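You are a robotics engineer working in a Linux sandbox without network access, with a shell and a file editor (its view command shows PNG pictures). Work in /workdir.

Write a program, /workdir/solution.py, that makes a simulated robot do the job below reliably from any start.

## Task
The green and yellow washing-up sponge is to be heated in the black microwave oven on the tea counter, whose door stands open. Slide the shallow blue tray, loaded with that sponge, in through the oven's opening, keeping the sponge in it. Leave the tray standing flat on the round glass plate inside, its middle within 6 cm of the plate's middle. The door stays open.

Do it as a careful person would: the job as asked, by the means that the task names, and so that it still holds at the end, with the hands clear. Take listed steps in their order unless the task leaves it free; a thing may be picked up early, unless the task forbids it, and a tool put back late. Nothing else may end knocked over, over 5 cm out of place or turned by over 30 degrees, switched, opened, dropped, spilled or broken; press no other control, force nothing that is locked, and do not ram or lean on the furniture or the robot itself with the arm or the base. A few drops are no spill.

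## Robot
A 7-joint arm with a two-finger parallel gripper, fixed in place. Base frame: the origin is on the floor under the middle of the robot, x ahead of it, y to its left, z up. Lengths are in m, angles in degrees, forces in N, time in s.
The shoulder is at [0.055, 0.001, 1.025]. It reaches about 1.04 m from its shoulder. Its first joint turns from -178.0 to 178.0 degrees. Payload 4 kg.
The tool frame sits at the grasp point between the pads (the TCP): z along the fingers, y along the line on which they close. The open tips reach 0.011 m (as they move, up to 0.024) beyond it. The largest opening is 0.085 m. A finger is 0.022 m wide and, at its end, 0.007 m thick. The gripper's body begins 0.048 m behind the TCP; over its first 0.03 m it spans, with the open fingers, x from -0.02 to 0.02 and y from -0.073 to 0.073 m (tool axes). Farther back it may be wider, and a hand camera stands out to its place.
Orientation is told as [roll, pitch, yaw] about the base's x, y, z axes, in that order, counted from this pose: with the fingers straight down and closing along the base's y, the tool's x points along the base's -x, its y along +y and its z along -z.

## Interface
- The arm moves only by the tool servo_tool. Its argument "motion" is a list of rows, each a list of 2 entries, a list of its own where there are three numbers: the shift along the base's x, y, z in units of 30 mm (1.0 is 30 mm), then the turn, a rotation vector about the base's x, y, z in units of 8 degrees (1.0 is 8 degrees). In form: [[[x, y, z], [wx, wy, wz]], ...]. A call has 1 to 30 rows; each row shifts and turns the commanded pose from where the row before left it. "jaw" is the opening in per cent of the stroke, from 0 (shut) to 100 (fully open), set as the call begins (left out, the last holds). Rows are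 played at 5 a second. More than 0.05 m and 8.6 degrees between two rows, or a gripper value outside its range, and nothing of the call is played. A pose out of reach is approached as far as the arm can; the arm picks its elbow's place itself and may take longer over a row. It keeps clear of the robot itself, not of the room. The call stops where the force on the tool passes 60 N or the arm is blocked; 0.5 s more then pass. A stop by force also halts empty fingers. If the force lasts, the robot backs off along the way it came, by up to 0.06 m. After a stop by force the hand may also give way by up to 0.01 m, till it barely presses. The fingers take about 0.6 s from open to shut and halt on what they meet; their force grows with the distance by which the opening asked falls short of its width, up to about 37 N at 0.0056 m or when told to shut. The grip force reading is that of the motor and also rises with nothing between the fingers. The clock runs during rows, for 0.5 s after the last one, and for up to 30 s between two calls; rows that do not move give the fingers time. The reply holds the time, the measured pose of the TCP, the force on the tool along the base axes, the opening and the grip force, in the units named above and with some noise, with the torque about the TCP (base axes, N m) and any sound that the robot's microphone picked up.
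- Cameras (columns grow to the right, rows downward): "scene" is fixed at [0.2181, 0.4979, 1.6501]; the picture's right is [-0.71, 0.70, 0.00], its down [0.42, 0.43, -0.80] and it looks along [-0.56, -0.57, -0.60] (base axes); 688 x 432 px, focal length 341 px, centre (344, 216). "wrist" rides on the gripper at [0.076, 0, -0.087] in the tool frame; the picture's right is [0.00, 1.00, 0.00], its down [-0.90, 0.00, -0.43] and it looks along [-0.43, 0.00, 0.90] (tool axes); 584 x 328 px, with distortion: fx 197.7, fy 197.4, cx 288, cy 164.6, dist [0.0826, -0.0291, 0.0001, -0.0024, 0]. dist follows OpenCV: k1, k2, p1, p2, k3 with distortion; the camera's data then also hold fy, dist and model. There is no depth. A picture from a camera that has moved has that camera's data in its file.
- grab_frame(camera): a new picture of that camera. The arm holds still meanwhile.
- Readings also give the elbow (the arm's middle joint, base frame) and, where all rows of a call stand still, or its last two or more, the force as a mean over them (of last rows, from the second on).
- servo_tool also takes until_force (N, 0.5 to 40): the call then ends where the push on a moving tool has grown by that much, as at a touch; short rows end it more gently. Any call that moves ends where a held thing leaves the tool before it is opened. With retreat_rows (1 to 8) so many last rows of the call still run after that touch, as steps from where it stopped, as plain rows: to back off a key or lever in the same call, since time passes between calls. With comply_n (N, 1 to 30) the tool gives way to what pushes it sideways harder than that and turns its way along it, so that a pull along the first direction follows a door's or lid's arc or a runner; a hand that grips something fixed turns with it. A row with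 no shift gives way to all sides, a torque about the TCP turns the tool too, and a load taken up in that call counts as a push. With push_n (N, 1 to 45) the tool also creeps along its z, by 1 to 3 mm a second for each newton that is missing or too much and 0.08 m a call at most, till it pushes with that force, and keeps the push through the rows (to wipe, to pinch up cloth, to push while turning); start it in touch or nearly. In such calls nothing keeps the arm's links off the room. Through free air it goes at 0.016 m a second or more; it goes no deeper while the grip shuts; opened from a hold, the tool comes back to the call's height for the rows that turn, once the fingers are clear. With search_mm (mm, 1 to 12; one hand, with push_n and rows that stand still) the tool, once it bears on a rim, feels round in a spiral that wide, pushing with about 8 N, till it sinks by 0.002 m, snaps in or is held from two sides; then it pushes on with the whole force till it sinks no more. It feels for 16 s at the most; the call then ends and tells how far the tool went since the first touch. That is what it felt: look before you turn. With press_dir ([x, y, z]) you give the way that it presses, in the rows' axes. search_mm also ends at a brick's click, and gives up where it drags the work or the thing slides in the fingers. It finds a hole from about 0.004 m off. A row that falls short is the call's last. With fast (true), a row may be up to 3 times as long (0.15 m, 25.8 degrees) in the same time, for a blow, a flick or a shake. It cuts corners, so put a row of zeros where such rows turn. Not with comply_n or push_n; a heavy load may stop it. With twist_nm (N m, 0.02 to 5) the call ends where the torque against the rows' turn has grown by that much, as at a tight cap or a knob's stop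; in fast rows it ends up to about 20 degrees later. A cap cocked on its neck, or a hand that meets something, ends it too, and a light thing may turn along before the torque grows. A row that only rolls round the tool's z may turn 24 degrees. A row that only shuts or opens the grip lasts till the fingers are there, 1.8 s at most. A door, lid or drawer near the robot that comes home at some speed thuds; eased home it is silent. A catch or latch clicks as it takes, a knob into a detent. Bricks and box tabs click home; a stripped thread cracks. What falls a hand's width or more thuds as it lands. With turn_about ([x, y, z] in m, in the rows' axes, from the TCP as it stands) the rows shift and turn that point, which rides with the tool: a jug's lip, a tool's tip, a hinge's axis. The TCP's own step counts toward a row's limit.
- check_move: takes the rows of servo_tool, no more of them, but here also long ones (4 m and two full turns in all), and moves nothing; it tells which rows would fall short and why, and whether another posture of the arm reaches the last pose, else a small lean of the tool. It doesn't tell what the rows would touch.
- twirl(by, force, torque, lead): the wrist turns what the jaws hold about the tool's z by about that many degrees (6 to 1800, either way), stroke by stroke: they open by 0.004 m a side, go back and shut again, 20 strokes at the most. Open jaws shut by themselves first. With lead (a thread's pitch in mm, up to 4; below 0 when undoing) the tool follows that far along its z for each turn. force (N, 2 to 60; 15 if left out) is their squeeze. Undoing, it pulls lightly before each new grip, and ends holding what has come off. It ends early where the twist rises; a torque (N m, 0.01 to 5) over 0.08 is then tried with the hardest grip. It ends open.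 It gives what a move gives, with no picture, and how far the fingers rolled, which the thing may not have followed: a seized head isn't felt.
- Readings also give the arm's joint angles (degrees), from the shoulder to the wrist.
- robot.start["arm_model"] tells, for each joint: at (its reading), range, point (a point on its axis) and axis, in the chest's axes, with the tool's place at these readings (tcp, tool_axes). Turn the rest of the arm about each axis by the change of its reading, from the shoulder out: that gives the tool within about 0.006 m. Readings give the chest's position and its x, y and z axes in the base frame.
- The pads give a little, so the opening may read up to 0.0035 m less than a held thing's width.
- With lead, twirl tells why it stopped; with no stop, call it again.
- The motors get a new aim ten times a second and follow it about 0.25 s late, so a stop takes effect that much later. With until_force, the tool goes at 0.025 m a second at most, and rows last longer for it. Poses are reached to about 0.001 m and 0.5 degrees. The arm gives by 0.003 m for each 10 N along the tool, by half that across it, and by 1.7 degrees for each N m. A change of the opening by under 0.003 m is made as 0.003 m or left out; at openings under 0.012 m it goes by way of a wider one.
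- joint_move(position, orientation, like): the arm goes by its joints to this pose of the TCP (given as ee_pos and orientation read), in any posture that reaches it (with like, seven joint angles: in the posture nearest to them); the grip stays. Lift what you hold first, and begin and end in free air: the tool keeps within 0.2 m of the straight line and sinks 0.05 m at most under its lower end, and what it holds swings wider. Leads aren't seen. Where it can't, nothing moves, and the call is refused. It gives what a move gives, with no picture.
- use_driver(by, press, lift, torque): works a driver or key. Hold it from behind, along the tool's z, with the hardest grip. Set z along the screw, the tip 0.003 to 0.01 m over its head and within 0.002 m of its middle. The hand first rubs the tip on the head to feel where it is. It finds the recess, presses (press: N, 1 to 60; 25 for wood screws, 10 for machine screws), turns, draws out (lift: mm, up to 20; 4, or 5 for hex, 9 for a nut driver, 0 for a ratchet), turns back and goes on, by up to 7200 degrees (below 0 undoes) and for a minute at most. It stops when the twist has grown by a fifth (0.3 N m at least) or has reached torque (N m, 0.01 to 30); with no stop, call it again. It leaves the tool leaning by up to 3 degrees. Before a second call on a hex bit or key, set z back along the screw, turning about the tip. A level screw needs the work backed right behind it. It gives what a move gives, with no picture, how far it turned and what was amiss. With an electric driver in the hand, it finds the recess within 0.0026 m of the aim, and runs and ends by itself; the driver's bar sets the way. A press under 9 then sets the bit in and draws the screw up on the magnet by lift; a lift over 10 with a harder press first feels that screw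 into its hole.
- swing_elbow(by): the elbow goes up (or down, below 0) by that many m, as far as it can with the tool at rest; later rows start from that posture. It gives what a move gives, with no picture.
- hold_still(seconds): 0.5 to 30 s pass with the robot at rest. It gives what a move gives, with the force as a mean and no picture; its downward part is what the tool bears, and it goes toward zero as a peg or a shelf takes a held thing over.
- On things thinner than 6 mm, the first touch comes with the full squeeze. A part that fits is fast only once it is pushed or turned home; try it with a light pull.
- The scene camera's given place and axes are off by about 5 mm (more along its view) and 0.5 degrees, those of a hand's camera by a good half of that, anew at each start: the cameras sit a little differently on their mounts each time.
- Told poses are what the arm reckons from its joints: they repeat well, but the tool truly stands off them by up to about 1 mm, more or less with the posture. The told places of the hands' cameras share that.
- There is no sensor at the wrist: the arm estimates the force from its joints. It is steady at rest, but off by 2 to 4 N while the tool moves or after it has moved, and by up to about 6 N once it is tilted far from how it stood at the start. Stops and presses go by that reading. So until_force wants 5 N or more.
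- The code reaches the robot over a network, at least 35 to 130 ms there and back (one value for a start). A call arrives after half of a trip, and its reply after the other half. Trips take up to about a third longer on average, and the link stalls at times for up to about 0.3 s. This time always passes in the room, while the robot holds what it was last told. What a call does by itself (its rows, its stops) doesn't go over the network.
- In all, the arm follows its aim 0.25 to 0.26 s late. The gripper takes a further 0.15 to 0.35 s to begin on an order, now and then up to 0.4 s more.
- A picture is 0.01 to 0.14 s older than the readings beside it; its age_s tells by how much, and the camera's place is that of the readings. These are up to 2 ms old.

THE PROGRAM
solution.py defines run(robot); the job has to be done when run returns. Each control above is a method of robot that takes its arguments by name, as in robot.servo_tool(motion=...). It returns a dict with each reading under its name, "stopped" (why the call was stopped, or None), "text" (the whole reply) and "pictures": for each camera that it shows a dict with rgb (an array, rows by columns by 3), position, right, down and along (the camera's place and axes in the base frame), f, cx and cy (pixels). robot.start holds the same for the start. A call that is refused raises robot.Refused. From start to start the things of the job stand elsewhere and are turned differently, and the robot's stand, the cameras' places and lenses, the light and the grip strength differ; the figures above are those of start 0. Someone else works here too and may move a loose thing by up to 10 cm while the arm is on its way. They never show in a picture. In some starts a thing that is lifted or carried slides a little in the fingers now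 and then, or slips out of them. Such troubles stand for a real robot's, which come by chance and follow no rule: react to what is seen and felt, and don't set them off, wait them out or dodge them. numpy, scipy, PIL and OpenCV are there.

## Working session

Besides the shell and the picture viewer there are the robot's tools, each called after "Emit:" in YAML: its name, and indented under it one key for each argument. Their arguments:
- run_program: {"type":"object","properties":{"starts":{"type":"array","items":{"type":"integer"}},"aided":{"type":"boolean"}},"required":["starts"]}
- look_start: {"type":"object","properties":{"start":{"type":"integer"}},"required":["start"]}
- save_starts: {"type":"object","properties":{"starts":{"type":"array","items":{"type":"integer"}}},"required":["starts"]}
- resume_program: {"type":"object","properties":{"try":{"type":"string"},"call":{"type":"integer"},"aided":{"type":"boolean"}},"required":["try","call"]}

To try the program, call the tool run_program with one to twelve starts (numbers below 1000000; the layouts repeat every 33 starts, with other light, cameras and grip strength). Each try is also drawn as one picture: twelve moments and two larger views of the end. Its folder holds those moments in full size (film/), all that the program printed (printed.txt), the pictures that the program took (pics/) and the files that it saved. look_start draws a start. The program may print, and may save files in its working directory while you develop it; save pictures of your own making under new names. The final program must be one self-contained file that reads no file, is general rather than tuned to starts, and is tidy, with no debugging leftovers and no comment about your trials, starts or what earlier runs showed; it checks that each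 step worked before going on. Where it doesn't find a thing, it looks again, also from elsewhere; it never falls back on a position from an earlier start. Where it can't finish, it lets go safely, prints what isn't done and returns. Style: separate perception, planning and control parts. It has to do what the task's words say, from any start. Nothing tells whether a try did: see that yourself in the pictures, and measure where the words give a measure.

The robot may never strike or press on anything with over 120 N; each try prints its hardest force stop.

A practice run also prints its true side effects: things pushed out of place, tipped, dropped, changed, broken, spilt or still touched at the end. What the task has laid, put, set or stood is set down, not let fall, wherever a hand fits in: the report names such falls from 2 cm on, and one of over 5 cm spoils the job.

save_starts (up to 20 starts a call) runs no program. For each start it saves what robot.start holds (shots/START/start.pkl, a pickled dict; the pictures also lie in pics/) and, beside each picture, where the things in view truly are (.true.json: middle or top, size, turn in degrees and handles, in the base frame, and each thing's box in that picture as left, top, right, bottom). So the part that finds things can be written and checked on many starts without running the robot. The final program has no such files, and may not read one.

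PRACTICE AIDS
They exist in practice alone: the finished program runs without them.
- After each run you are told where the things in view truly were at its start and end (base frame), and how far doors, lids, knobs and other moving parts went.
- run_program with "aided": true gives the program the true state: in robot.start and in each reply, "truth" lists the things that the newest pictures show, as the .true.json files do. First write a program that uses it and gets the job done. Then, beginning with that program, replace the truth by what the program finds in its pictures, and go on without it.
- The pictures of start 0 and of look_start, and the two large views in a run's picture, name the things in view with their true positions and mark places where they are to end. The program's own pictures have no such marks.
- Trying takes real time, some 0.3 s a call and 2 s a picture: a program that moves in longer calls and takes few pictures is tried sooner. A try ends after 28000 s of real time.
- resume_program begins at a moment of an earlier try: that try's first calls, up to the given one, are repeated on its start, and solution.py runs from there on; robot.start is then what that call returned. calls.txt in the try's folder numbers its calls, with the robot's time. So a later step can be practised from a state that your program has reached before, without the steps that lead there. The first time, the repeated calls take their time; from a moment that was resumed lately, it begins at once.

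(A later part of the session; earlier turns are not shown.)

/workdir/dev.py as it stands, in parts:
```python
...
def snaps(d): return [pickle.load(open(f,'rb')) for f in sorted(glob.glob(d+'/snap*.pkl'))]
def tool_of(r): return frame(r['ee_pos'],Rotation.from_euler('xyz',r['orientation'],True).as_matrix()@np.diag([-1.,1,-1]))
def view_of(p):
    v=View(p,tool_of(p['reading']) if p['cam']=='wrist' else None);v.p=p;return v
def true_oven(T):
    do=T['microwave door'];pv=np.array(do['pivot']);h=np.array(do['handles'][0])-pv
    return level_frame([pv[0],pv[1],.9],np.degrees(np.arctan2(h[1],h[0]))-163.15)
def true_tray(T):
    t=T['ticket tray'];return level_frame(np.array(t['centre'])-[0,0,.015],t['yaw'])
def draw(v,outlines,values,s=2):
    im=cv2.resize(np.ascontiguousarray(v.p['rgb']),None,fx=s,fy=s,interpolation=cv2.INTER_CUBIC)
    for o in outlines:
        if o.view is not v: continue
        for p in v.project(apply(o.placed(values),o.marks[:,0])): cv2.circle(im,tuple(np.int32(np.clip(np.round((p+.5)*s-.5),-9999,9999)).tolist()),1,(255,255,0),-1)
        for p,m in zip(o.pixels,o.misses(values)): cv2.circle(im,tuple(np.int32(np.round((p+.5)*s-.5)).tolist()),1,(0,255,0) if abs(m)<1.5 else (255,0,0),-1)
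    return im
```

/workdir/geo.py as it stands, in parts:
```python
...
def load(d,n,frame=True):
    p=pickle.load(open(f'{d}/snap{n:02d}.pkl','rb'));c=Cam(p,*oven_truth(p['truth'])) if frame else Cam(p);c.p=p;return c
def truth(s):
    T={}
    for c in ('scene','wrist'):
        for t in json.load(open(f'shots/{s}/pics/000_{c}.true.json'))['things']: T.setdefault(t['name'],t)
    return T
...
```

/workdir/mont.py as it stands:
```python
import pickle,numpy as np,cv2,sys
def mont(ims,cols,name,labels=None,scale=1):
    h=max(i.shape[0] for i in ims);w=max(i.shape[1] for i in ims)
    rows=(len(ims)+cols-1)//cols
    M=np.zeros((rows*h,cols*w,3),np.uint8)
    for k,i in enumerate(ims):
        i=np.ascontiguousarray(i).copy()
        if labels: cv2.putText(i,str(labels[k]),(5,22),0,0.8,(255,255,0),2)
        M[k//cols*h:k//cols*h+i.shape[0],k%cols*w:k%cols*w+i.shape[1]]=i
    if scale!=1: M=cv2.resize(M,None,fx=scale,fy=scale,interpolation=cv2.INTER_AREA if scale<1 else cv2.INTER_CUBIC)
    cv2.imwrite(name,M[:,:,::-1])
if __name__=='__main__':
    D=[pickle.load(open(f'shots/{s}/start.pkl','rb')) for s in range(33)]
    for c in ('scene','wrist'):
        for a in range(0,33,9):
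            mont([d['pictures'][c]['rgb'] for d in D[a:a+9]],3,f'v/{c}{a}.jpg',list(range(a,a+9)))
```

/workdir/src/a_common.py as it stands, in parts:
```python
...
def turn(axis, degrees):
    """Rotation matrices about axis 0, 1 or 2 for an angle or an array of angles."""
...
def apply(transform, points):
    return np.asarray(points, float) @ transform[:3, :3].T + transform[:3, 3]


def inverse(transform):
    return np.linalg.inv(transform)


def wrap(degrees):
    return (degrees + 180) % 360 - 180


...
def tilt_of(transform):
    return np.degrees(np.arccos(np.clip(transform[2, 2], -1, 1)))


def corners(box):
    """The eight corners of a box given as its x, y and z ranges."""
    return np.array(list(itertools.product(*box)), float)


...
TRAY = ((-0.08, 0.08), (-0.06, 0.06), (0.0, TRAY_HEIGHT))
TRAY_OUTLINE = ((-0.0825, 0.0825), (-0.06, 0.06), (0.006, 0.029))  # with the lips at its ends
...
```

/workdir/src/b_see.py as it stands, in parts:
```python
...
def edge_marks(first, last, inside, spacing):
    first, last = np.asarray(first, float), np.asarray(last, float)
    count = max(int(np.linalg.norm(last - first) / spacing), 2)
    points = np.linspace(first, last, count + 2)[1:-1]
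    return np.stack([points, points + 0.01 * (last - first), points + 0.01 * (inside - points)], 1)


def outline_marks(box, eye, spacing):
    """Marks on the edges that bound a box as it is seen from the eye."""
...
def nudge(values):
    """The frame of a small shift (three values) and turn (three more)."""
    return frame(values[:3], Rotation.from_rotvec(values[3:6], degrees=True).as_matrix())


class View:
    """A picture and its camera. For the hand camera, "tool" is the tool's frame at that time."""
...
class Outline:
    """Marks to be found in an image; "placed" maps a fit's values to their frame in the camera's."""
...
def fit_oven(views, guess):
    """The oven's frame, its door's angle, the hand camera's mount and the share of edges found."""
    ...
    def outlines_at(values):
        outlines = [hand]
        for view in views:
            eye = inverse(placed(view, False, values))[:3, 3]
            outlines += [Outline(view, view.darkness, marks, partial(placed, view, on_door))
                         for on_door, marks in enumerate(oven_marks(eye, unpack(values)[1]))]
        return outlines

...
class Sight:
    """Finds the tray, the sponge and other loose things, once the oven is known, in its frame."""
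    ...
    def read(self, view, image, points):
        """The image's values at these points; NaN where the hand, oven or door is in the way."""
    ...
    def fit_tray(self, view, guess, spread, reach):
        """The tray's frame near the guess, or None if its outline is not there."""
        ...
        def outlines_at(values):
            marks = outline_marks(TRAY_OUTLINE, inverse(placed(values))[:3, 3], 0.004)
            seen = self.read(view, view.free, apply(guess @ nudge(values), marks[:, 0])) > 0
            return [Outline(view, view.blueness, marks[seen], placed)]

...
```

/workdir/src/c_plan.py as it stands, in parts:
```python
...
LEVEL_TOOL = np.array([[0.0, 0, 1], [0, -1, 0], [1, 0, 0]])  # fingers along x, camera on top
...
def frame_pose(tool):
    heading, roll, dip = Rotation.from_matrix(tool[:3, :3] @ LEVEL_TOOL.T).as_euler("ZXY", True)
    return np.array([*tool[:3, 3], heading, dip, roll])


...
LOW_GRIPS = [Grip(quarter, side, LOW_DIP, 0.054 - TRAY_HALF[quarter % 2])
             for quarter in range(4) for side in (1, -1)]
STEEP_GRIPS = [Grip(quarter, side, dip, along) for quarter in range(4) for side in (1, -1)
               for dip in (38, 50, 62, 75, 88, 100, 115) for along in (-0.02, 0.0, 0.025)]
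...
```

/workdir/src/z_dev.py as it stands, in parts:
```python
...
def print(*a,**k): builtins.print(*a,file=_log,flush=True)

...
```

View /workdir/v/a.jpg

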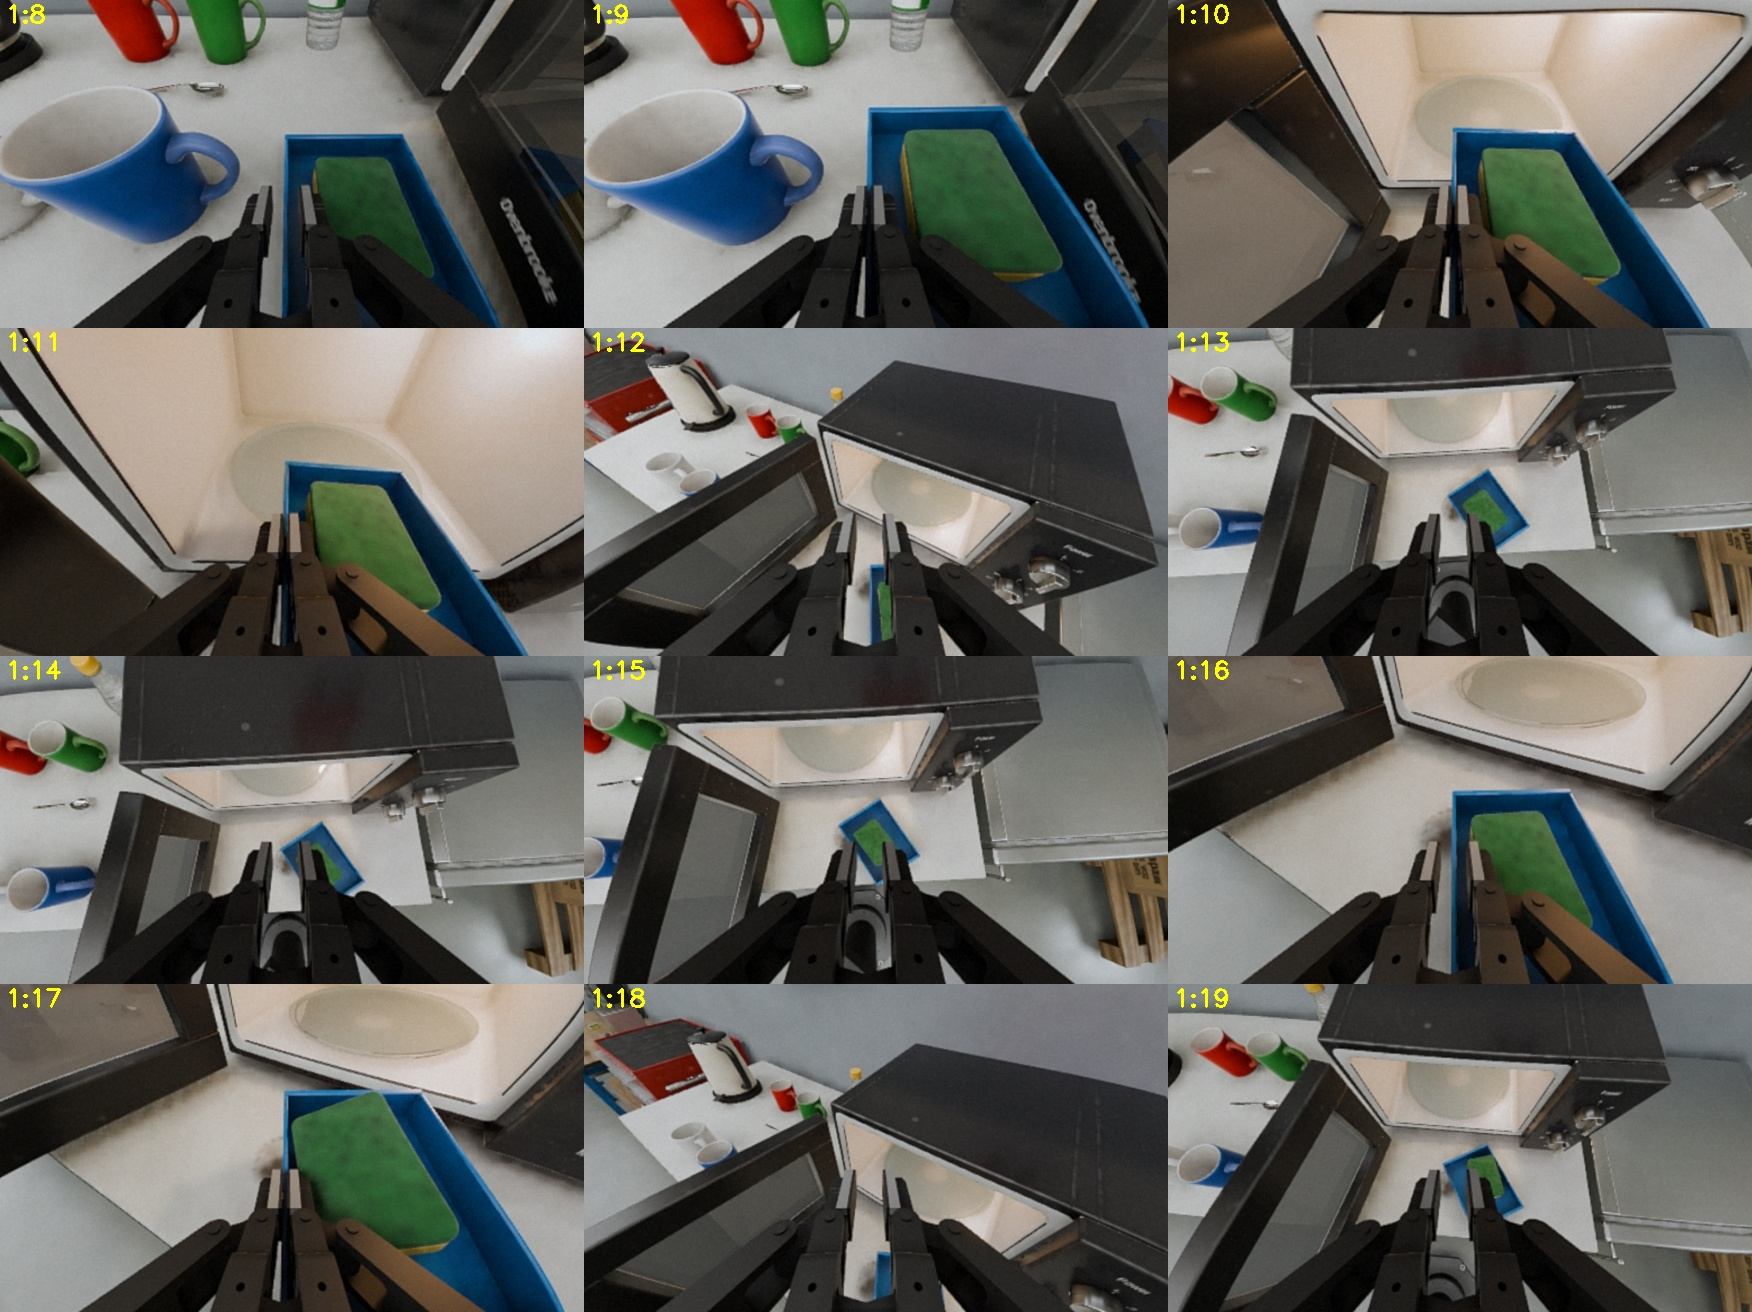

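```bash
cd /workdir && cat > q1.py <<'E'
from dev import *
import geo
print({str(geo.truth(s).get('counter sponge',{}).get('size')) for s in range(33)})
p=snaps('runs/008_start1')[11];print(p['truth']['counter sponge'],p['truth']['ticket tray'])
for d in sorted(glob.glob('runs/00[78]_*')):
    out=[]
    for i,p in enumerate(snaps(d)):
        r=p['reading']
        if p['cam']=='wrist' and 0.001<r['gripper_width']<0.008:
            t=p['truth']['ticket tray'];tool=tool_of(r);ps=frame_pose(tool)
            c=turn(1,ps[4])@LEVEL_TOOL@apply(inverse(tool),t['centre'])*1000
            out.append('%d:%s t%d d%.0f r%.0f y%.1f w%.1f'%(i,c.round().astype(int),t['tilt'],ps[4],ps[5],wrap(4*(t['yaw']-ps[3]))/4,r['gripper_width']*1000))
    print(d[5:],' | '.join(out))
E
python q1.py
```

```text
{'None'}
{'name': 'counter sponge', 'centre': [0.388, -0.491, 1.005], 'corners': [[0.439, -0.507, 1.017], [0.382, -0.436, 0.994], [0.336, -0.474, 0.993], [0.393, -0.545, 1.015]], 'top_z': 1.023} {'name': 'ticket tray', 'centre': [0.383, -0.495, 1.0], 'size': [0.16, 0.12, 0.03], 'yaw': -50.0, 'tilt': 3, 'foot_top_z': [0.98, 1.02]}
007_start1 7:[ 26 -58 -17] t0 d26 r0 y-0.3 w3.6 | 8:[ 25 -58 -18] t0 d26 r-0 y0.2 w3.6 | 9:[ 25 -57 -29] t4 d26 r0 y0.4 w3.6 | 10:[ 26 -59 -31] t0 d26 r-0 y-0.5 w3.6 | 11:[ 25 -58 -31] t0 d26 r-0 y-0.5 w3.6
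007_start10 7:[-24 -78 -21] t0 d75 r0 y0.2 w3.6 | 8:[-24 -78 -22] t1 d75 r0 y-0.2 w3.6 | 9:[-24 -78 -27] t7 d75 r-0 y0.5 w3.6 | 15:[ 27 -59 -17] t0 d26 r-0 y0.5 w3.6 | 16:[ 26 -58 -17] t1 d26 r0 y-0.1 w3.6 | 17:[ 26 -58 -28] t6 d26 r0 y0.1 w3.6 | 18:[ 27 -58 -27] t2 d26 r-0 y-0.4 w3.6 | 19:[ 26 -58 -27] t0 d26 r-0 y0.2 w3.6
007_start12 7:[ 27 -58 -17] t0 d26 r0 y-0.2 w3.6 | 8:[ 27 -58 -17] t0 d26 r0 y0.3 w3.6 | 9:[ 28 -58 -17] t0 d26 r0 y-0.1 w3.6 | 10:[ 27 -58 -17] t0 d26 r0 y-0.1 w3.6 | 11:[ 27 -59 -17] t0 d26 r-0 y-0.1 w3.6
007_start23 7:[ 26 -59 -17] t0 d26 r0 y-0.3 w3.6 | 8:[ 26 -58 -17] t0 d26 r0 y0.1 w3.6 | 9:[ 25 -59 -18] t0 d26 r0 y-0.3 w3.6 | 10:[ 26 -60 -17] t0 d26 r0 y-0.4 w3.6 | 11:[ 26 -59 -17] t0 d26 r0 y-0.3 w3.6
007_start24 7:[-25 -79 -22] t0 d75 r-0 y0.2 w3.7 | 8:[-25 -78 -22] t1 d75 r0 y-0.3 w3.7 | 9:[-25 -78 -24] t2 d75 r0 y0.3 w3.7 | 15:[ 26  58 -17] t0 d26 r0 y0.2 w3.7 | 16:[ 26  58 -17] t0 d26 r0 y-0.2 w3.7 | 17:[ 26  58 -17] t0 d26 r0 y-0.5 w3.7 | 18:[ 26  58 -27] t3 d25 r0 y0.4 w3.7 | 19:[ 27  58 -26] t0 d26 r-0 y0.5 w3.7
007_start27 7:[ 19 -57 -22] t0 d61 r-0 y-0.1 w3.6
007_start29 7:[-24 -78 -20] t0 d88 r-0 y0.0 w3.5 | 8:[-25 -78 -22] t2 d88 r0 y-0.0 w3.5 | 9:[-25 -78 -25] t6 d88 r-0 y0.3 w3.5 | 15:[ 27 -59 -16] t0 d26 r0 y0.4 w3.5 | 16:[ 27 -59 -16] t1 d25 r0 y-0.1 w3.5 | 17:[ 27 -58 -17] t0 d26 r-0 y0.5 w3.5 | 18:[ 27 -58 -17] t0 d26 r0 y0.4 w3.5 | 19:[ 26 -59 -16] t0 d26 r0 y0.3 w3.5
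007_start3 7:[ 26 -58 -16] t0 d26 r0 y-0.2 w3.6 | 8:[ 26 -59 -17] t0 d26 r0 y0.3 w3.6 | 9:[ 25 -58 -18] t0 d26 r-0 y0.5 w3.6 | 10:[ 27 -58 -17] t1 d26 r0 y0.5 w3.6 | 11:[ 26 -58 -17] t0 d26 r-0 y0.5 w3.6
007_start32 7:[ 25 -59 -17] t0 d26 r0 y-0.1 w3.5 | 8:[ 25 -60 -17] t0 d26 r0 y-0.0 w3.5 | 9:[ 25 -60 -17] t0 d26 r-0 y-0.0 w3.5 | 10:[ 25 -60 -16] t1 d26 r0 y0.3 w3.5 | 11:[ 25 -61 -17] t0 d26 r0 y0.5 w3.5
007_start5 7:[ 19 -79 -20] t0 d88 r-0 y0.1 w3.5 | 8:[ 19 -78 -21] t0 d88 r0 y0.1 w3.5 | 9:[ 19 -78 -21] t0 d88 r0 y0.4 w3.5 | 15:[ 27 -59 -17] t0 d26 r0 y0.0 w3.5 | 16:[ 27 -59 -17] t0 d26 r0 y-0.0 w3.5 | 17:[ 27 -59 -18] t0 d26 r0 y-0.3 w3.5 | 18:[ 26 -59 -17] t0 d26 r-0 y0.3 w3.5 | 19:[ 27 -59 -18] t0 d26 r0 y0.4 w3.5
007_start7 7:[ 20 -58 -22] t0 d62 r0 y0.2 w3.6 | 8:[ 20 -58 -23] t0 d62 r0 y0.2 w3.6 | 9:[ 20 -58 -23] t1 d62 r0 y-0.2 w3.6 | 15:[ 26  58 -16] t0 d26 r0 y0.1 w3.6
007_start8 7:[ 20 -58 -22] t0 d62 r-0 y0.4 w3.6
008_start1 9:[ 24 -58 -17] t0 d26 r0 y0.5 w3.6 | 10:[ 23 -58 -33] t6 d26 r0 y-0.6 w3.6 | 11:[ 26 -57 -36] t3 d20 r-4 y-0.4 w3.6 | 17:[ 25 -59 -17] t0 d26 r0 y0.1 w3.6
008_start2 11:[ 26 -58 -17] t1 d26 r-0 y-0.2 w3.5 | 12:[ 26 -57 -27] t1 d26 r-0 y0.1 w3.5 | 13:[ 26 -57 -27] t2 d26 r-3 y-0.0 w3.5 | 20:[ 25 -59 -20] t1 d26 r0 y0.0 w3.5 | 21:[ 25 -58 -27] t1 d26 r0 y0.4 w3.5 | 22:[ 25 -58 -27] t2 d26 r-3 y-0.2 w3.5 | 28:[ 27 -58 -17] t0 d26 r-0 y0.1 w3.5 | 30:[ 28 -59 -15] t0 d26 r0 y0.0 w3.5 | 32:[ 24 -58 -17] t0 d26 r-0 y0.2 w3.5 | 38:[ 26 -58 -19] t1 d26 r0 y0.1 w3.5 | 39:[ 26 -58 -20] t1 d26 r0 y-0.1 w3.5 | 40:[ 26 -58 -19] t2 d25 r-3 y0.3 w3.5 | 41:[ 27 -58 -23] t2 d25 r-3 y0.4 w3.5
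008_start24 9:[-23 -78 -24] t1 d75 r0 y0.3 w3.7 | 10:[-23 -77 -25] t3 d75 r-0 y0.5 w3.7 | 13:[ 25  58 -18] t0 d26 r-0 y0.1 w3.7 | 14:[ 26  58 -27] t3 d26 r0 y-0.2 w3.7 | 15:[ 27  58 -25] t0 d23 r1 y-0.4 w3.7 | 16:[ 26  58 -29] t2 d23 r1 y0.6 w3.7
008_start8 9:[ 20 -58 -22] t0 d62 r0 y-0.3 w3.6 | 10:[ 19 -58 -26] t1 d62 r-0 y-0.1 w3.6 | 13:[ 25  58 -18] t0 d26 r-0 y0.2 w3.6 | 15:[ 25  58 -15] t0 d26 r-0 y0.1 w3.6 | 16:[ 24  58 -16] t1 d26 r-0 y-0.1 w3.6 | 17:[ 25  58 -15] t1 d25 r0 y0.3 w3.6 | 18:[ 25  58 -15] t1 d25 r0 y0.3 w3.6
```

```bash
cd /workdir && cat > q2.py <<'E'
from dev import *
F=pickle.load(open('fits.pkl','rb'));print(list(F)[:2])
for d in sorted(glob.glob('runs/008_*')):
    S=snaps(d);vs=[view_of(p) for p in S[:5] if p['cam']=='wrist']
    T=S[-1]['truth'];o,a,m,sh=fit_oven(vs,true_oven(T));F[d]=(o,a,m);print(d,sh)
pickle.dump(F,open('fits.pkl','wb'))
p=snaps('runs/008_start1')[8];print(p['truth']['counter sponge'],p['truth']['ticket tray'])
print(apply(inverse(true_tray(p['truth'])),p['truth']['counter sponge']['corners']))
p=snaps('runs/008_start2')[8];print(apply(inverse(true_tray(p['truth'])),p['truth']['counter sponge']['corners']))
E
python q2.py
```

```text
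['runs/007_start1', 'runs/007_start10']
runs/008_start1 0.9312
runs/008_start2 0.9443690637720489
runs/008_start24 0.8927038626609443
runs/008_start8 0.9248895434462445
{'name': 'counter sponge', 'centre': [0.512, -0.18, 0.92], 'corners': [[0.564, -0.194, 0.907], [0.506, -0.126, 0.907], [0.46, -0.165, 0.907], [0.518, -0.233, 0.933]], 'top_z': 0.935} {'name': 'ticket tray', 'centre': [0.512, -0.18, 0.915], 'size': [0.16, 0.12, 0.03], 'yaw': -50.0, 'tilt': 0, 'foot_top_z': [0.9, 0.93]}
[[ 0.0441  0.0308  0.007 ]
 [-0.0452  0.0301  0.007 ]
 [-0.0449 -0.0302  0.007 ]
 [ 0.0445 -0.0295  0.033 ]]
[[ 0.0445  0.0299  0.007 ]
 [-0.0447  0.0295  0.007 ]
 [-0.0445 -0.0299  0.007 ]
 [ 0.0447 -0.0295  0.033 ]]
```

```bash
cd /workdir && cat > q3.py <<'E'
from dev import *
F=pickle.load(open('fits.pkl','rb'))
def cases():
  for d in sorted(F):
    o,a,m=F[d];sg=Sight(o,a);g=None
    for i,p in enumerate(snaps(d)):
        r=p['reading']
        if p['cam']!='wrist': continue
        if 0.001<r['gripper_width']<0.008:
            t=p['truth']['ticket tray'];tool=inverse(o)@tool_of(r)
            first=g is None
            if first:
                c=apply(inverse(tool_of(r)),t['centre'])
                g=min([x for x in LOW_GRIPS+STEEP_GRIPS if x.quarter<2 and abs(x.dip-frame_pose(tool)[4])<4],key=lambda g:np.linalg.norm(apply(g.held,[0,0,.015])-c))
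            v=View(p,tool_of(r),m);v.p=p
            yield d[5:]+':%d'%i,o,sg,v,tool,g,t,first
        else: g=None
C=list(cases())
if __name__=='__main__':
  for spread in ([0.01, 0.002, 0.01, 2, 8, 1],[0.003, 0.002, 0.02, 0.7, 8, 0.5],[0.002, 0.001, 0.02, 0.3, 5, 0.3],[0.001, 0.001, 0.02, 0.1, 5, 0.2]):
    E=[];bad=[]
    for n,o,sg,v,tool,g,t,first in C:
        if first: held=g.held
        f=sg.fit_tray(v,tool@held,spread,28)
        if f is None: bad.append(n);continue
        e=(np.array(t['centre'])-apply(o@f,[0,0,.015]))@(o@f)[:3,:3]*1000
        z=apply(o@f,corners(TRAY))[:,2]
        E.append([*e,tilt_of(f)-t['tilt'],(z.min()-t['foot_top_z'][0])*1000,(z.max()-t['foot_top_z'][1])*1000])
    E=np.array(E);print(spread,len(E),bad,'\n mean',E.mean(0).round(1),'sd',E.std(0).round(1),'max',np.abs(E).max(0).round(1))
E
python q3.py
```

```text
[0.01, 0.002, 0.01, 2, 8, 1] 93 [] 
 mean [-0.5 -0.1 -0.2  0.6 -0.5  1. ] sd [2.  1.  1.3 0.9 1.3 1.9] max [4.9 3.6 3.7 2.8 3.4 5.7]
[0.003, 0.002, 0.02, 0.7, 8, 0.5] 92 ['007_start10:9'] 
 mean [-1.1 -0.   0.2  0.3 -0.6  0.1] sd [1.5 1.  1.3 0.7 1.5 1.5] max [9.1 3.5 5.7 5.  8.2 6.6]
[0.002, 0.001, 0.02, 0.3, 5, 0.3] 92 ['007_start10:9'] 
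 mean [-1.3 -0.   0.4  0.2 -0.5 -0.2] sd [1.4 1.  1.5 0.8 1.7 1.8] max [8.1 3.5 6.4 5.3 9.2 7.6]
[0.001, 0.001, 0.02, 0.1, 5, 0.2] 92 ['007_start10:9'] 
 mean [-1.  -0.   0.4  0.1 -0.5 -0.4] sd [1.2 1.  1.3 0.8 1.7 1.6] max [7.5 3.6 6.6 5.3 9.3 7.5]
```

```bash
cd /workdir && cat > q4.py <<'E'
from q3 import *
SP=([0.01, 0.002, 0.01, 2, 8, 1],[0.003, 0.002, 0.03, 1.5, 12, 0.5],[0.002, 0.002, 0.03, 4, 12, 0.5])
for n,o,sg,v,tool,g,t,first in C:
    s='';worst=0
    for spread in SP:
        f=sg.fit_tray(v,tool@g.held,spread,28)
        if f is None: s+=' | None';worst=9;continue
        e=(np.array(t['centre'])-apply(o@f,[0,0,.015]))@(o@f)[:3,:3]*1000
        z=apply(o@f,corners(TRAY))[:,2];ez=np.array([z.min()-t['foot_top_z'][0],z.max()-t['foot_top_z'][1]])*1000
        rv=Rotation.from_matrix((inverse(tool@g.held)@f)[:3,:3]).as_rotvec(degrees=True)
        s+=' | e%s z%s r%s'%(e.round().astype(int),ez.round().astype(int),rv[:2].round(1));worst=max(worst,np.abs(ez).max())
    if worst>3.3 or t['tilt']>2: print(n,g.quarter,g.side,g.dip,'t',t['tilt'],s)
E
python q4.py
```

```text
007_start1:9 0 1 26.0 t 4  | e[ 3  0 -2] z[0 4] r[2.6 4.6] | e[ 2  0 -2] z[0 3] r[2.  4.7] | e[ 1  0 -1] z[0 3] r[1.8 4.8]
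007_start1:11 0 1 26.0 t 0  | e[-1  1  1] z[-3  0] r[ 0.2 -0.8] | e[-1  1  1] z[-3  0] r[ 0.3 -1.1] | e[-1  1  1] z[-3  1] r[ 0.4 -1.2]
007_start10:7 1 1 75 t 0  | e[ 1  3 -3] z[1 6] r[-0.2  1.4] | e[ 1  3 -2] z[1 4] r[-0.1  0.9] | e[ 1  3 -2] z[1 4] r[-0.1  0.7]
007_start10:8 1 1 75 t 1  | e[ 1  3 -3] z[1 4] r[-0.2  1.4] | e[ 1  3 -2] z[1 3] r[-0.1  0.9] | e[ 1  3 -2] z[1 2] r[-0.1  0.8]
007_start10:9 1 1 75 t 7  | e[-1 -1 -1] z[ 1 -1] r[3.7 2.1] | e[-1  0  0] z[ 1 -3] r[3.  1.6] | e[-1  0  3] z[-2 -5] r[ 4.4 -0.7]
007_start10:17 0 1 26.0 t 6  | e[-1  0  0] z[-1  1] r[1.2 6.6] | e[-1  0  0] z[-1  1] r[1.  6.5] | e[-1  0  0] z[-1  1] r[1.  6.5]
007_start23:9 0 1 26.0 t 0  | e[ 3 -1 -1] z[-1  3] r[2.4 0.3] | e[ 2 -1 -1] z[-1  3] r[1.9 0.3] | e[ 2  0 -1] z[-2  3] r[2.1 0.3]
007_start24:8 1 1 75 t 1  | e[ 1  1 -4] z[2 5] r[-0.2  1.4] | e[ 1  1 -3] z[2 5] r[-0.2  1.2] | e[ 1  1 -3] z[2 4] r[-0.2  1.1]
007_start24:18 0 -1 26.0 t 3  | e[-1  0 -1] z[0 0] r[-0.2  3.7] | e[-1  0 -1] z[0 0] r[-0.3  3.7] | e[-1  0 -1] z[0 0] r[-0.3  3.7]
007_start29:9 1 1 88 t 6  | e[-2 -1 -1] z[1 0] r[2.6 2.4] | e[-2  0  1] z[ 2 -3] r[2.4 1.4] | e[1 0 1] z[ 2 -3] r[3.5 0.2]
007_start32:10 0 1 26.0 t 1  | e[-2 -1  2] z[-3 -1] r[0.  0.9] | e[-2 -1  2] z[-3 -1] r[0.2 0.8] | e[-2 -1  2] z[-3 -1] r[0.2 0.7]
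007_start5:9 1 1 88 t 0  | e[ 1 -1 -2] z[0 4] r[2.7 0.4] | e[ 1 -1  2] z[-3  0] r[ 0.1 -1.8] | e[ 1 -1 -2] z[-1  6] r[3.3 0.8]
007_start5:17 0 1 26.0 t 0  | e[ 3 -1 -2] z[-1  5] r[1.9 0.4] | e[ 3 -1 -2] z[-1  4] r[1.6 0.4] | e[ 3 -1 -2] z[-1  4] r[1.7 0.4]
008_start1:10 0 1 26.0 t 6  | e[ 2  0 -1] z[0 4] r[3.6 6.3] | e[0 0 0] z[0 1] r[2.5 6.5] | e[-1  0  0] z[-1  1] r[2.9 6.3]
008_start1:11 0 1 26.0 t 3  | e[-4  1  1] z[-2 -1] r[5.4 9.3] | e[-6  2  3] z[-2 -4] r[4.2 9. ] | e[-4  3  2] z[-3 -2] r[6.  8.8]
008_start2:12 0 1 26.0 t 1  | e[ 3  0 -1] z[0 4] r[2.9 0. ] | e[ 2  0 -1] z[1 2] r[2.3 0.1] | e[ 3  0 -1] z[0 3] r[2.7 0.1]
008_start2:21 0 1 26.0 t 1  | e[ 3  0 -1] z[-1  3] r[2.4 0.3] | e[ 2  0 -1] z[-1  3] r[2.2 0.3] | e[ 2  0 -1] z[-1  3] r[2.4 0.2]
008_start2:28 0 1 26.0 t 0  | e[ 3 -1 -2] z[-1  4] r[2.4 0.2] | e[ 2 -1 -2] z[0 3] r[1.8 0.2] | e[ 3 -1 -2] z[-1  4] r[2.4 0.3]
008_start2:30 0 1 26.0 t 0  | e[ 2 -1 -1] z[0 4] r[2.2 0.2] | e[ 2 -1 -2] z[0 4] r[1.9 0.3] | e[ 2 -1 -2] z[0 4] r[2.2 0.2]
008_start2:32 0 1 26.0 t 0  | e[ 3  0 -2] z[0 4] r[2.3 0.3] | e[ 3 -1 -2] z[0 4] r[1.9 0.4] | e[ 2 -1 -2] z[0 3] r[1.7 0.5]
008_start2:38 0 1 26.0 t 1  | e[ 3  0 -2] z[-1  5] r[2.6 0.9] | e[ 1  0 -1] z[-1  4] r[2. 1.] | e[ 2  0 -1] z[-1  5] r[2.3 1.1]
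008_start2:39 0 1 26.0 t 1  | e[ 3  0 -2] z[0 4] r[2.5 0.5] | e[ 2  0 -2] z[0 3] r[1.8 0.8] | e[ 2  0 -2] z[0 3] r[2.2 0.7]
008_start24:10 1 1 75 t 3  | e[ 0  4 -2] z[2 3] r[2.8 0.9] | e[ 0  4 -2] z[2 2] r[2.7 0.6] | e[ 0  4 -1] z[2 1] r[2.9 0.3]
008_start24:14 0 -1 26.0 t 3  | e[-1 -1  0] z[-1  0] r[-0.9  3.4] | e[-1 -1  0] z[-1  0] r[-0.8  3.5] | e[-1 -1  0] z[-1  0] r[-0.9  3.4]
008_start8:13 0 -1 26.0 t 0  | e[-5 -2  1] z[-3  0] r[0.6 1.2] | e[-2 -2  1] z[-1 -1] r[-0.   0.3] | e[-2 -2  1] z[-1 -1] r[0.1 0.3]
```

```bash
cd /workdir && cat > q5.py <<'E'
from q3 import *
ims=[];names=[]
_fe=fit_edges
def fit_edges(outlines_at,spread,reaches):
    keep=[]
    def oa(v): keep.append(outlines_at(v));return keep[-1]
    r=_fe(oa,spread,reaches);fit_edges.last=(keep[-1],r[0]);return r
Sight.fit_tray.__globals__['fit_edges']=fit_edges
for n,o,sg,v,tool,g,t,first in C:
    if n in sys.argv[1:]:
        f=sg.fit_tray(v,tool@g.held,[0.003, 0.002, 0.03, 1.5, 12, 0.5],28)
        im=draw(v,*fit_edges.last,s=3);ims.append(im[240:,700:1600] if g.side>0 else im[240:,150:1050]);names.append(n)
mont(ims,2,'v/a.jpg',names)
E
python q5.py 008_start2:32 008_start2:12 007_start23:9 008_start1:11
```

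```text
(no output)
```

View /workdir/v/a.jpg

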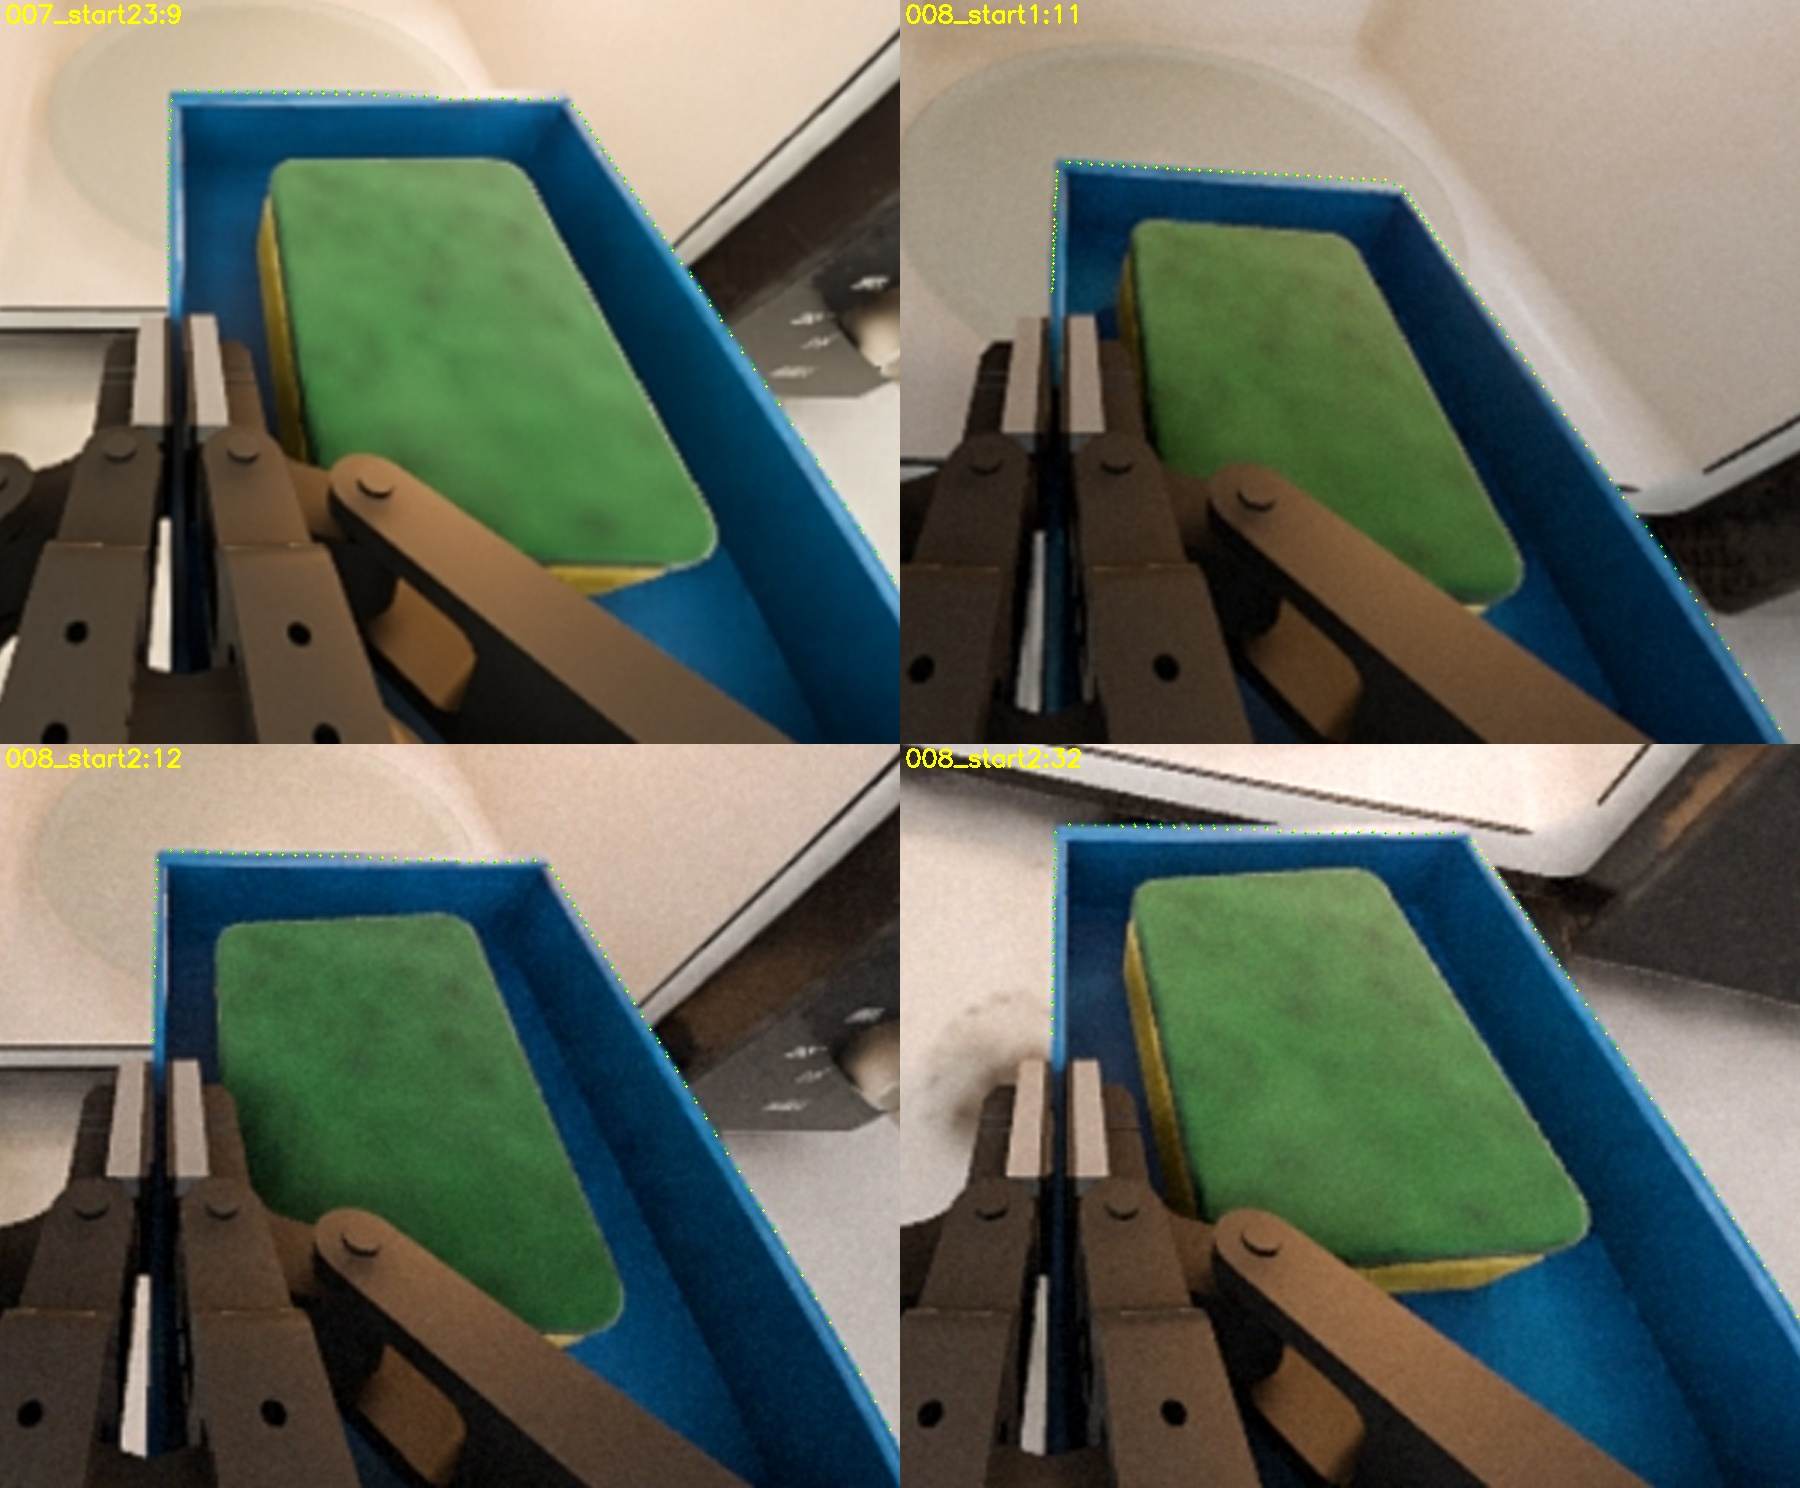

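```bash
cd /workdir && cat > q6.py <<'E'
from q3 import *
def rim_marks(eye,half,z):
    ring=np.array([(1,1,1),(1,-1,1),(-1,-1,1),(-1,1,1),(1,1,1)])*[*half,z]
    out=[np.zeros((0,3,3))]
    for a,b in zip(ring,ring[1:]):
        m=(a+b)/2;n=m[:2]/np.linalg.norm(m[:2])
        if (m-eye)[:2]@n>0.25*np.linalg.norm(m-eye): out.append(edge_marks(a,b,[0,0,z],0.004))
    return np.concatenate(out)
def fit(self,view,guess,spread,reach,half,z,mode):
    def placed(values): return inverse(view.camera) @ self.oven @ guess @ nudge(values)
    k=[0]
    def outlines_at(values):
        eye=inverse(placed(values))[:3, 3];k[0]+=1
        res=[]
        om=outline_marks(TRAY_OUTLINE, eye, 0.004 if mode<2 or k[0]<3 else 0.012)
        for image,marks in ((view.blueness,om),(view.darkness,rim_marks(eye,half,z)))[:1 if mode==0 or (mode<3 and k[0]<3) else 2]:
            seen = self.read(view, view.free, apply(guess @ nudge(values), marks[:, 0])) > 0
            res.append(Outline(view,image,marks[seen],placed))
        return res
    values, hits, count = fit_edges(outlines_at, np.array(spread), np.geomspace(reach, 2.5, 5))
    return guess @ nudge(values),hits/count
if __name__=='__main__':
 for spread,half,z,mode in [([0.003, 0.002, 0.03, 2, 12, 0.5],(.076,.056),.03,m) for m in range(4)]+[([0.006, 0.002, 0.03, 3, 12, 1],(.076,.056),.03,2),([0.003, 0.002, 0.03, 2, 12, 0.5],(.077,.056),.029,2)]:
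    E=[];sh=[]
    for n,o,sg,v,tool,g,t,first in C:
        f,s=fit(sg,v,tool@g.held,spread,28,half,z,mode);sh.append(s)
        e=(np.array(t['centre'])-apply(o@f,[0,0,.015]))@(o@f)[:3,:3]*1000
        zz=apply(o@f,corners(TRAY))[:,2]
        E.append([*e,tilt_of(f)-t['tilt'],(zz.min()-t['foot_top_z'][0])*1000,(zz.max()-t['foot_top_z'][1])*1000,g.dip])
    E=np.array(E);print(spread,half,z,mode,np.sort(sh)[:4].round(2))
    for e in (E[E[:,6]==26,:6],E[E[:,6]>26,:6]): print(' mean',e.mean(0).round(1),'sd',e.std(0).round(1),'max',np.abs(e).max(0).round(1))
E
python q6.py
```

```text
[0.003, 0.002, 0.03, 2, 12, 0.5] (0.076, 0.056) 0.03 0 [0.74 0.74 0.81 0.83]
 mean [-0.6 -0.3  0.1  0.6 -0.7  0.6] sd [1.8 0.7 1.2 0.7 1.  1.7] max [4.9 2.3 2.4 2.3 3.3 4.8]
 mean [ 0.1  0.7 -0.8  0.1  0.4  0.9] sd [1.  1.5 1.3 1.2 1.4 2.1] max [1.7 3.8 3.5 3.4 2.5 4.7]
[0.003, 0.002, 0.03, 2, 12, 0.5] (0.076, 0.056) 0.03 1 [0.71 0.74 0.75 0.76]
 mean [-0.3 -0.2  0.4  0.4 -0.7 -0.1] sd [1.2 0.7 0.9 0.5 0.9 1.5] max [3.6 2.3 2.7 1.8 2.7 4.8]
 mean [ 0.1  1.2  2.6  2.  -6.1  0.6] sd [1.1 1.9 3.1 2.9 7.3 1.8] max [ 2.   4.7  7.8  7.5 18.1  4.2]
[0.003, 0.002, 0.03, 2, 12, 0.5] (0.076, 0.056) 0.03 2 [0.57 0.6  0.62 0.75]
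 mean [ 0.1 -0.2  0.3  0.5 -0.8  0.3] sd [2.  0.7 1.1 0.6 1.2 1.8] max [6.4 2.5 2.9 1.6 4.3 5.1]
 mean [-0.   0.8 -0.9  0.8 -0.8  2.4] sd [1.2 1.4 2.8 1.3 2.5 4.2] max [ 3.4  4.4  6.   3.7  6.6 12.3]
[0.003, 0.002, 0.03, 2, 12, 0.5] (0.076, 0.056) 0.03 3 [0.6  0.66 0.71 0.75]
 mean [-0.1 -0.2  0.2  0.6 -0.8  0.6] sd [2.1 0.7 1.3 0.8 1.1 2.4] max [ 6.6  2.5  5.8  5.2  3.1 13.8]
 mean [ 0.1  0.7 -1.6 -0.   1.2  1.8] sd [0.8 1.6 3.2 1.9 4.6 2.9] max [ 1.3  4.4  7.9  5.8 12.8  6.5]
[0.006, 0.002, 0.03, 3, 12, 1] (0.076, 0.056) 0.03 2 [0.59 0.6  0.62 0.69]
 mean [-0.  -0.2  0.3  0.5 -0.9  0.4] sd [2.4 0.7 1.2 0.7 1.3 1.8] max [7.6 2.2 2.4 2.3 5.9 4.7]
 mean [ 0.3  0.7 -1.3  1.5 -1.6  3.9] sd [1.1 1.6 3.9 1.5 3.9 5.6] max [ 3.4  4.7  7.4  4.5 12.5 15.3]
[0.003, 0.002, 0.03, 2, 12, 0.5] (0.077, 0.056) 0.029 2 [0.71 0.73 0.75 0.77]
 mean [ 0.9 -0.1 -0.4  0.4 -0.   0.9] sd [1.9 0.7 1.  0.7 1.2 1.7] max [5.6 2.5 3.  1.8 3.8 4.6]
 mean [ 0.7  1.1  0.8  1.4 -3.2  1.4] sd [0.9 1.7 2.6 2.1 5.1 1.8] max [ 2.1  4.2  6.3  6.  14.5  5.1]
```

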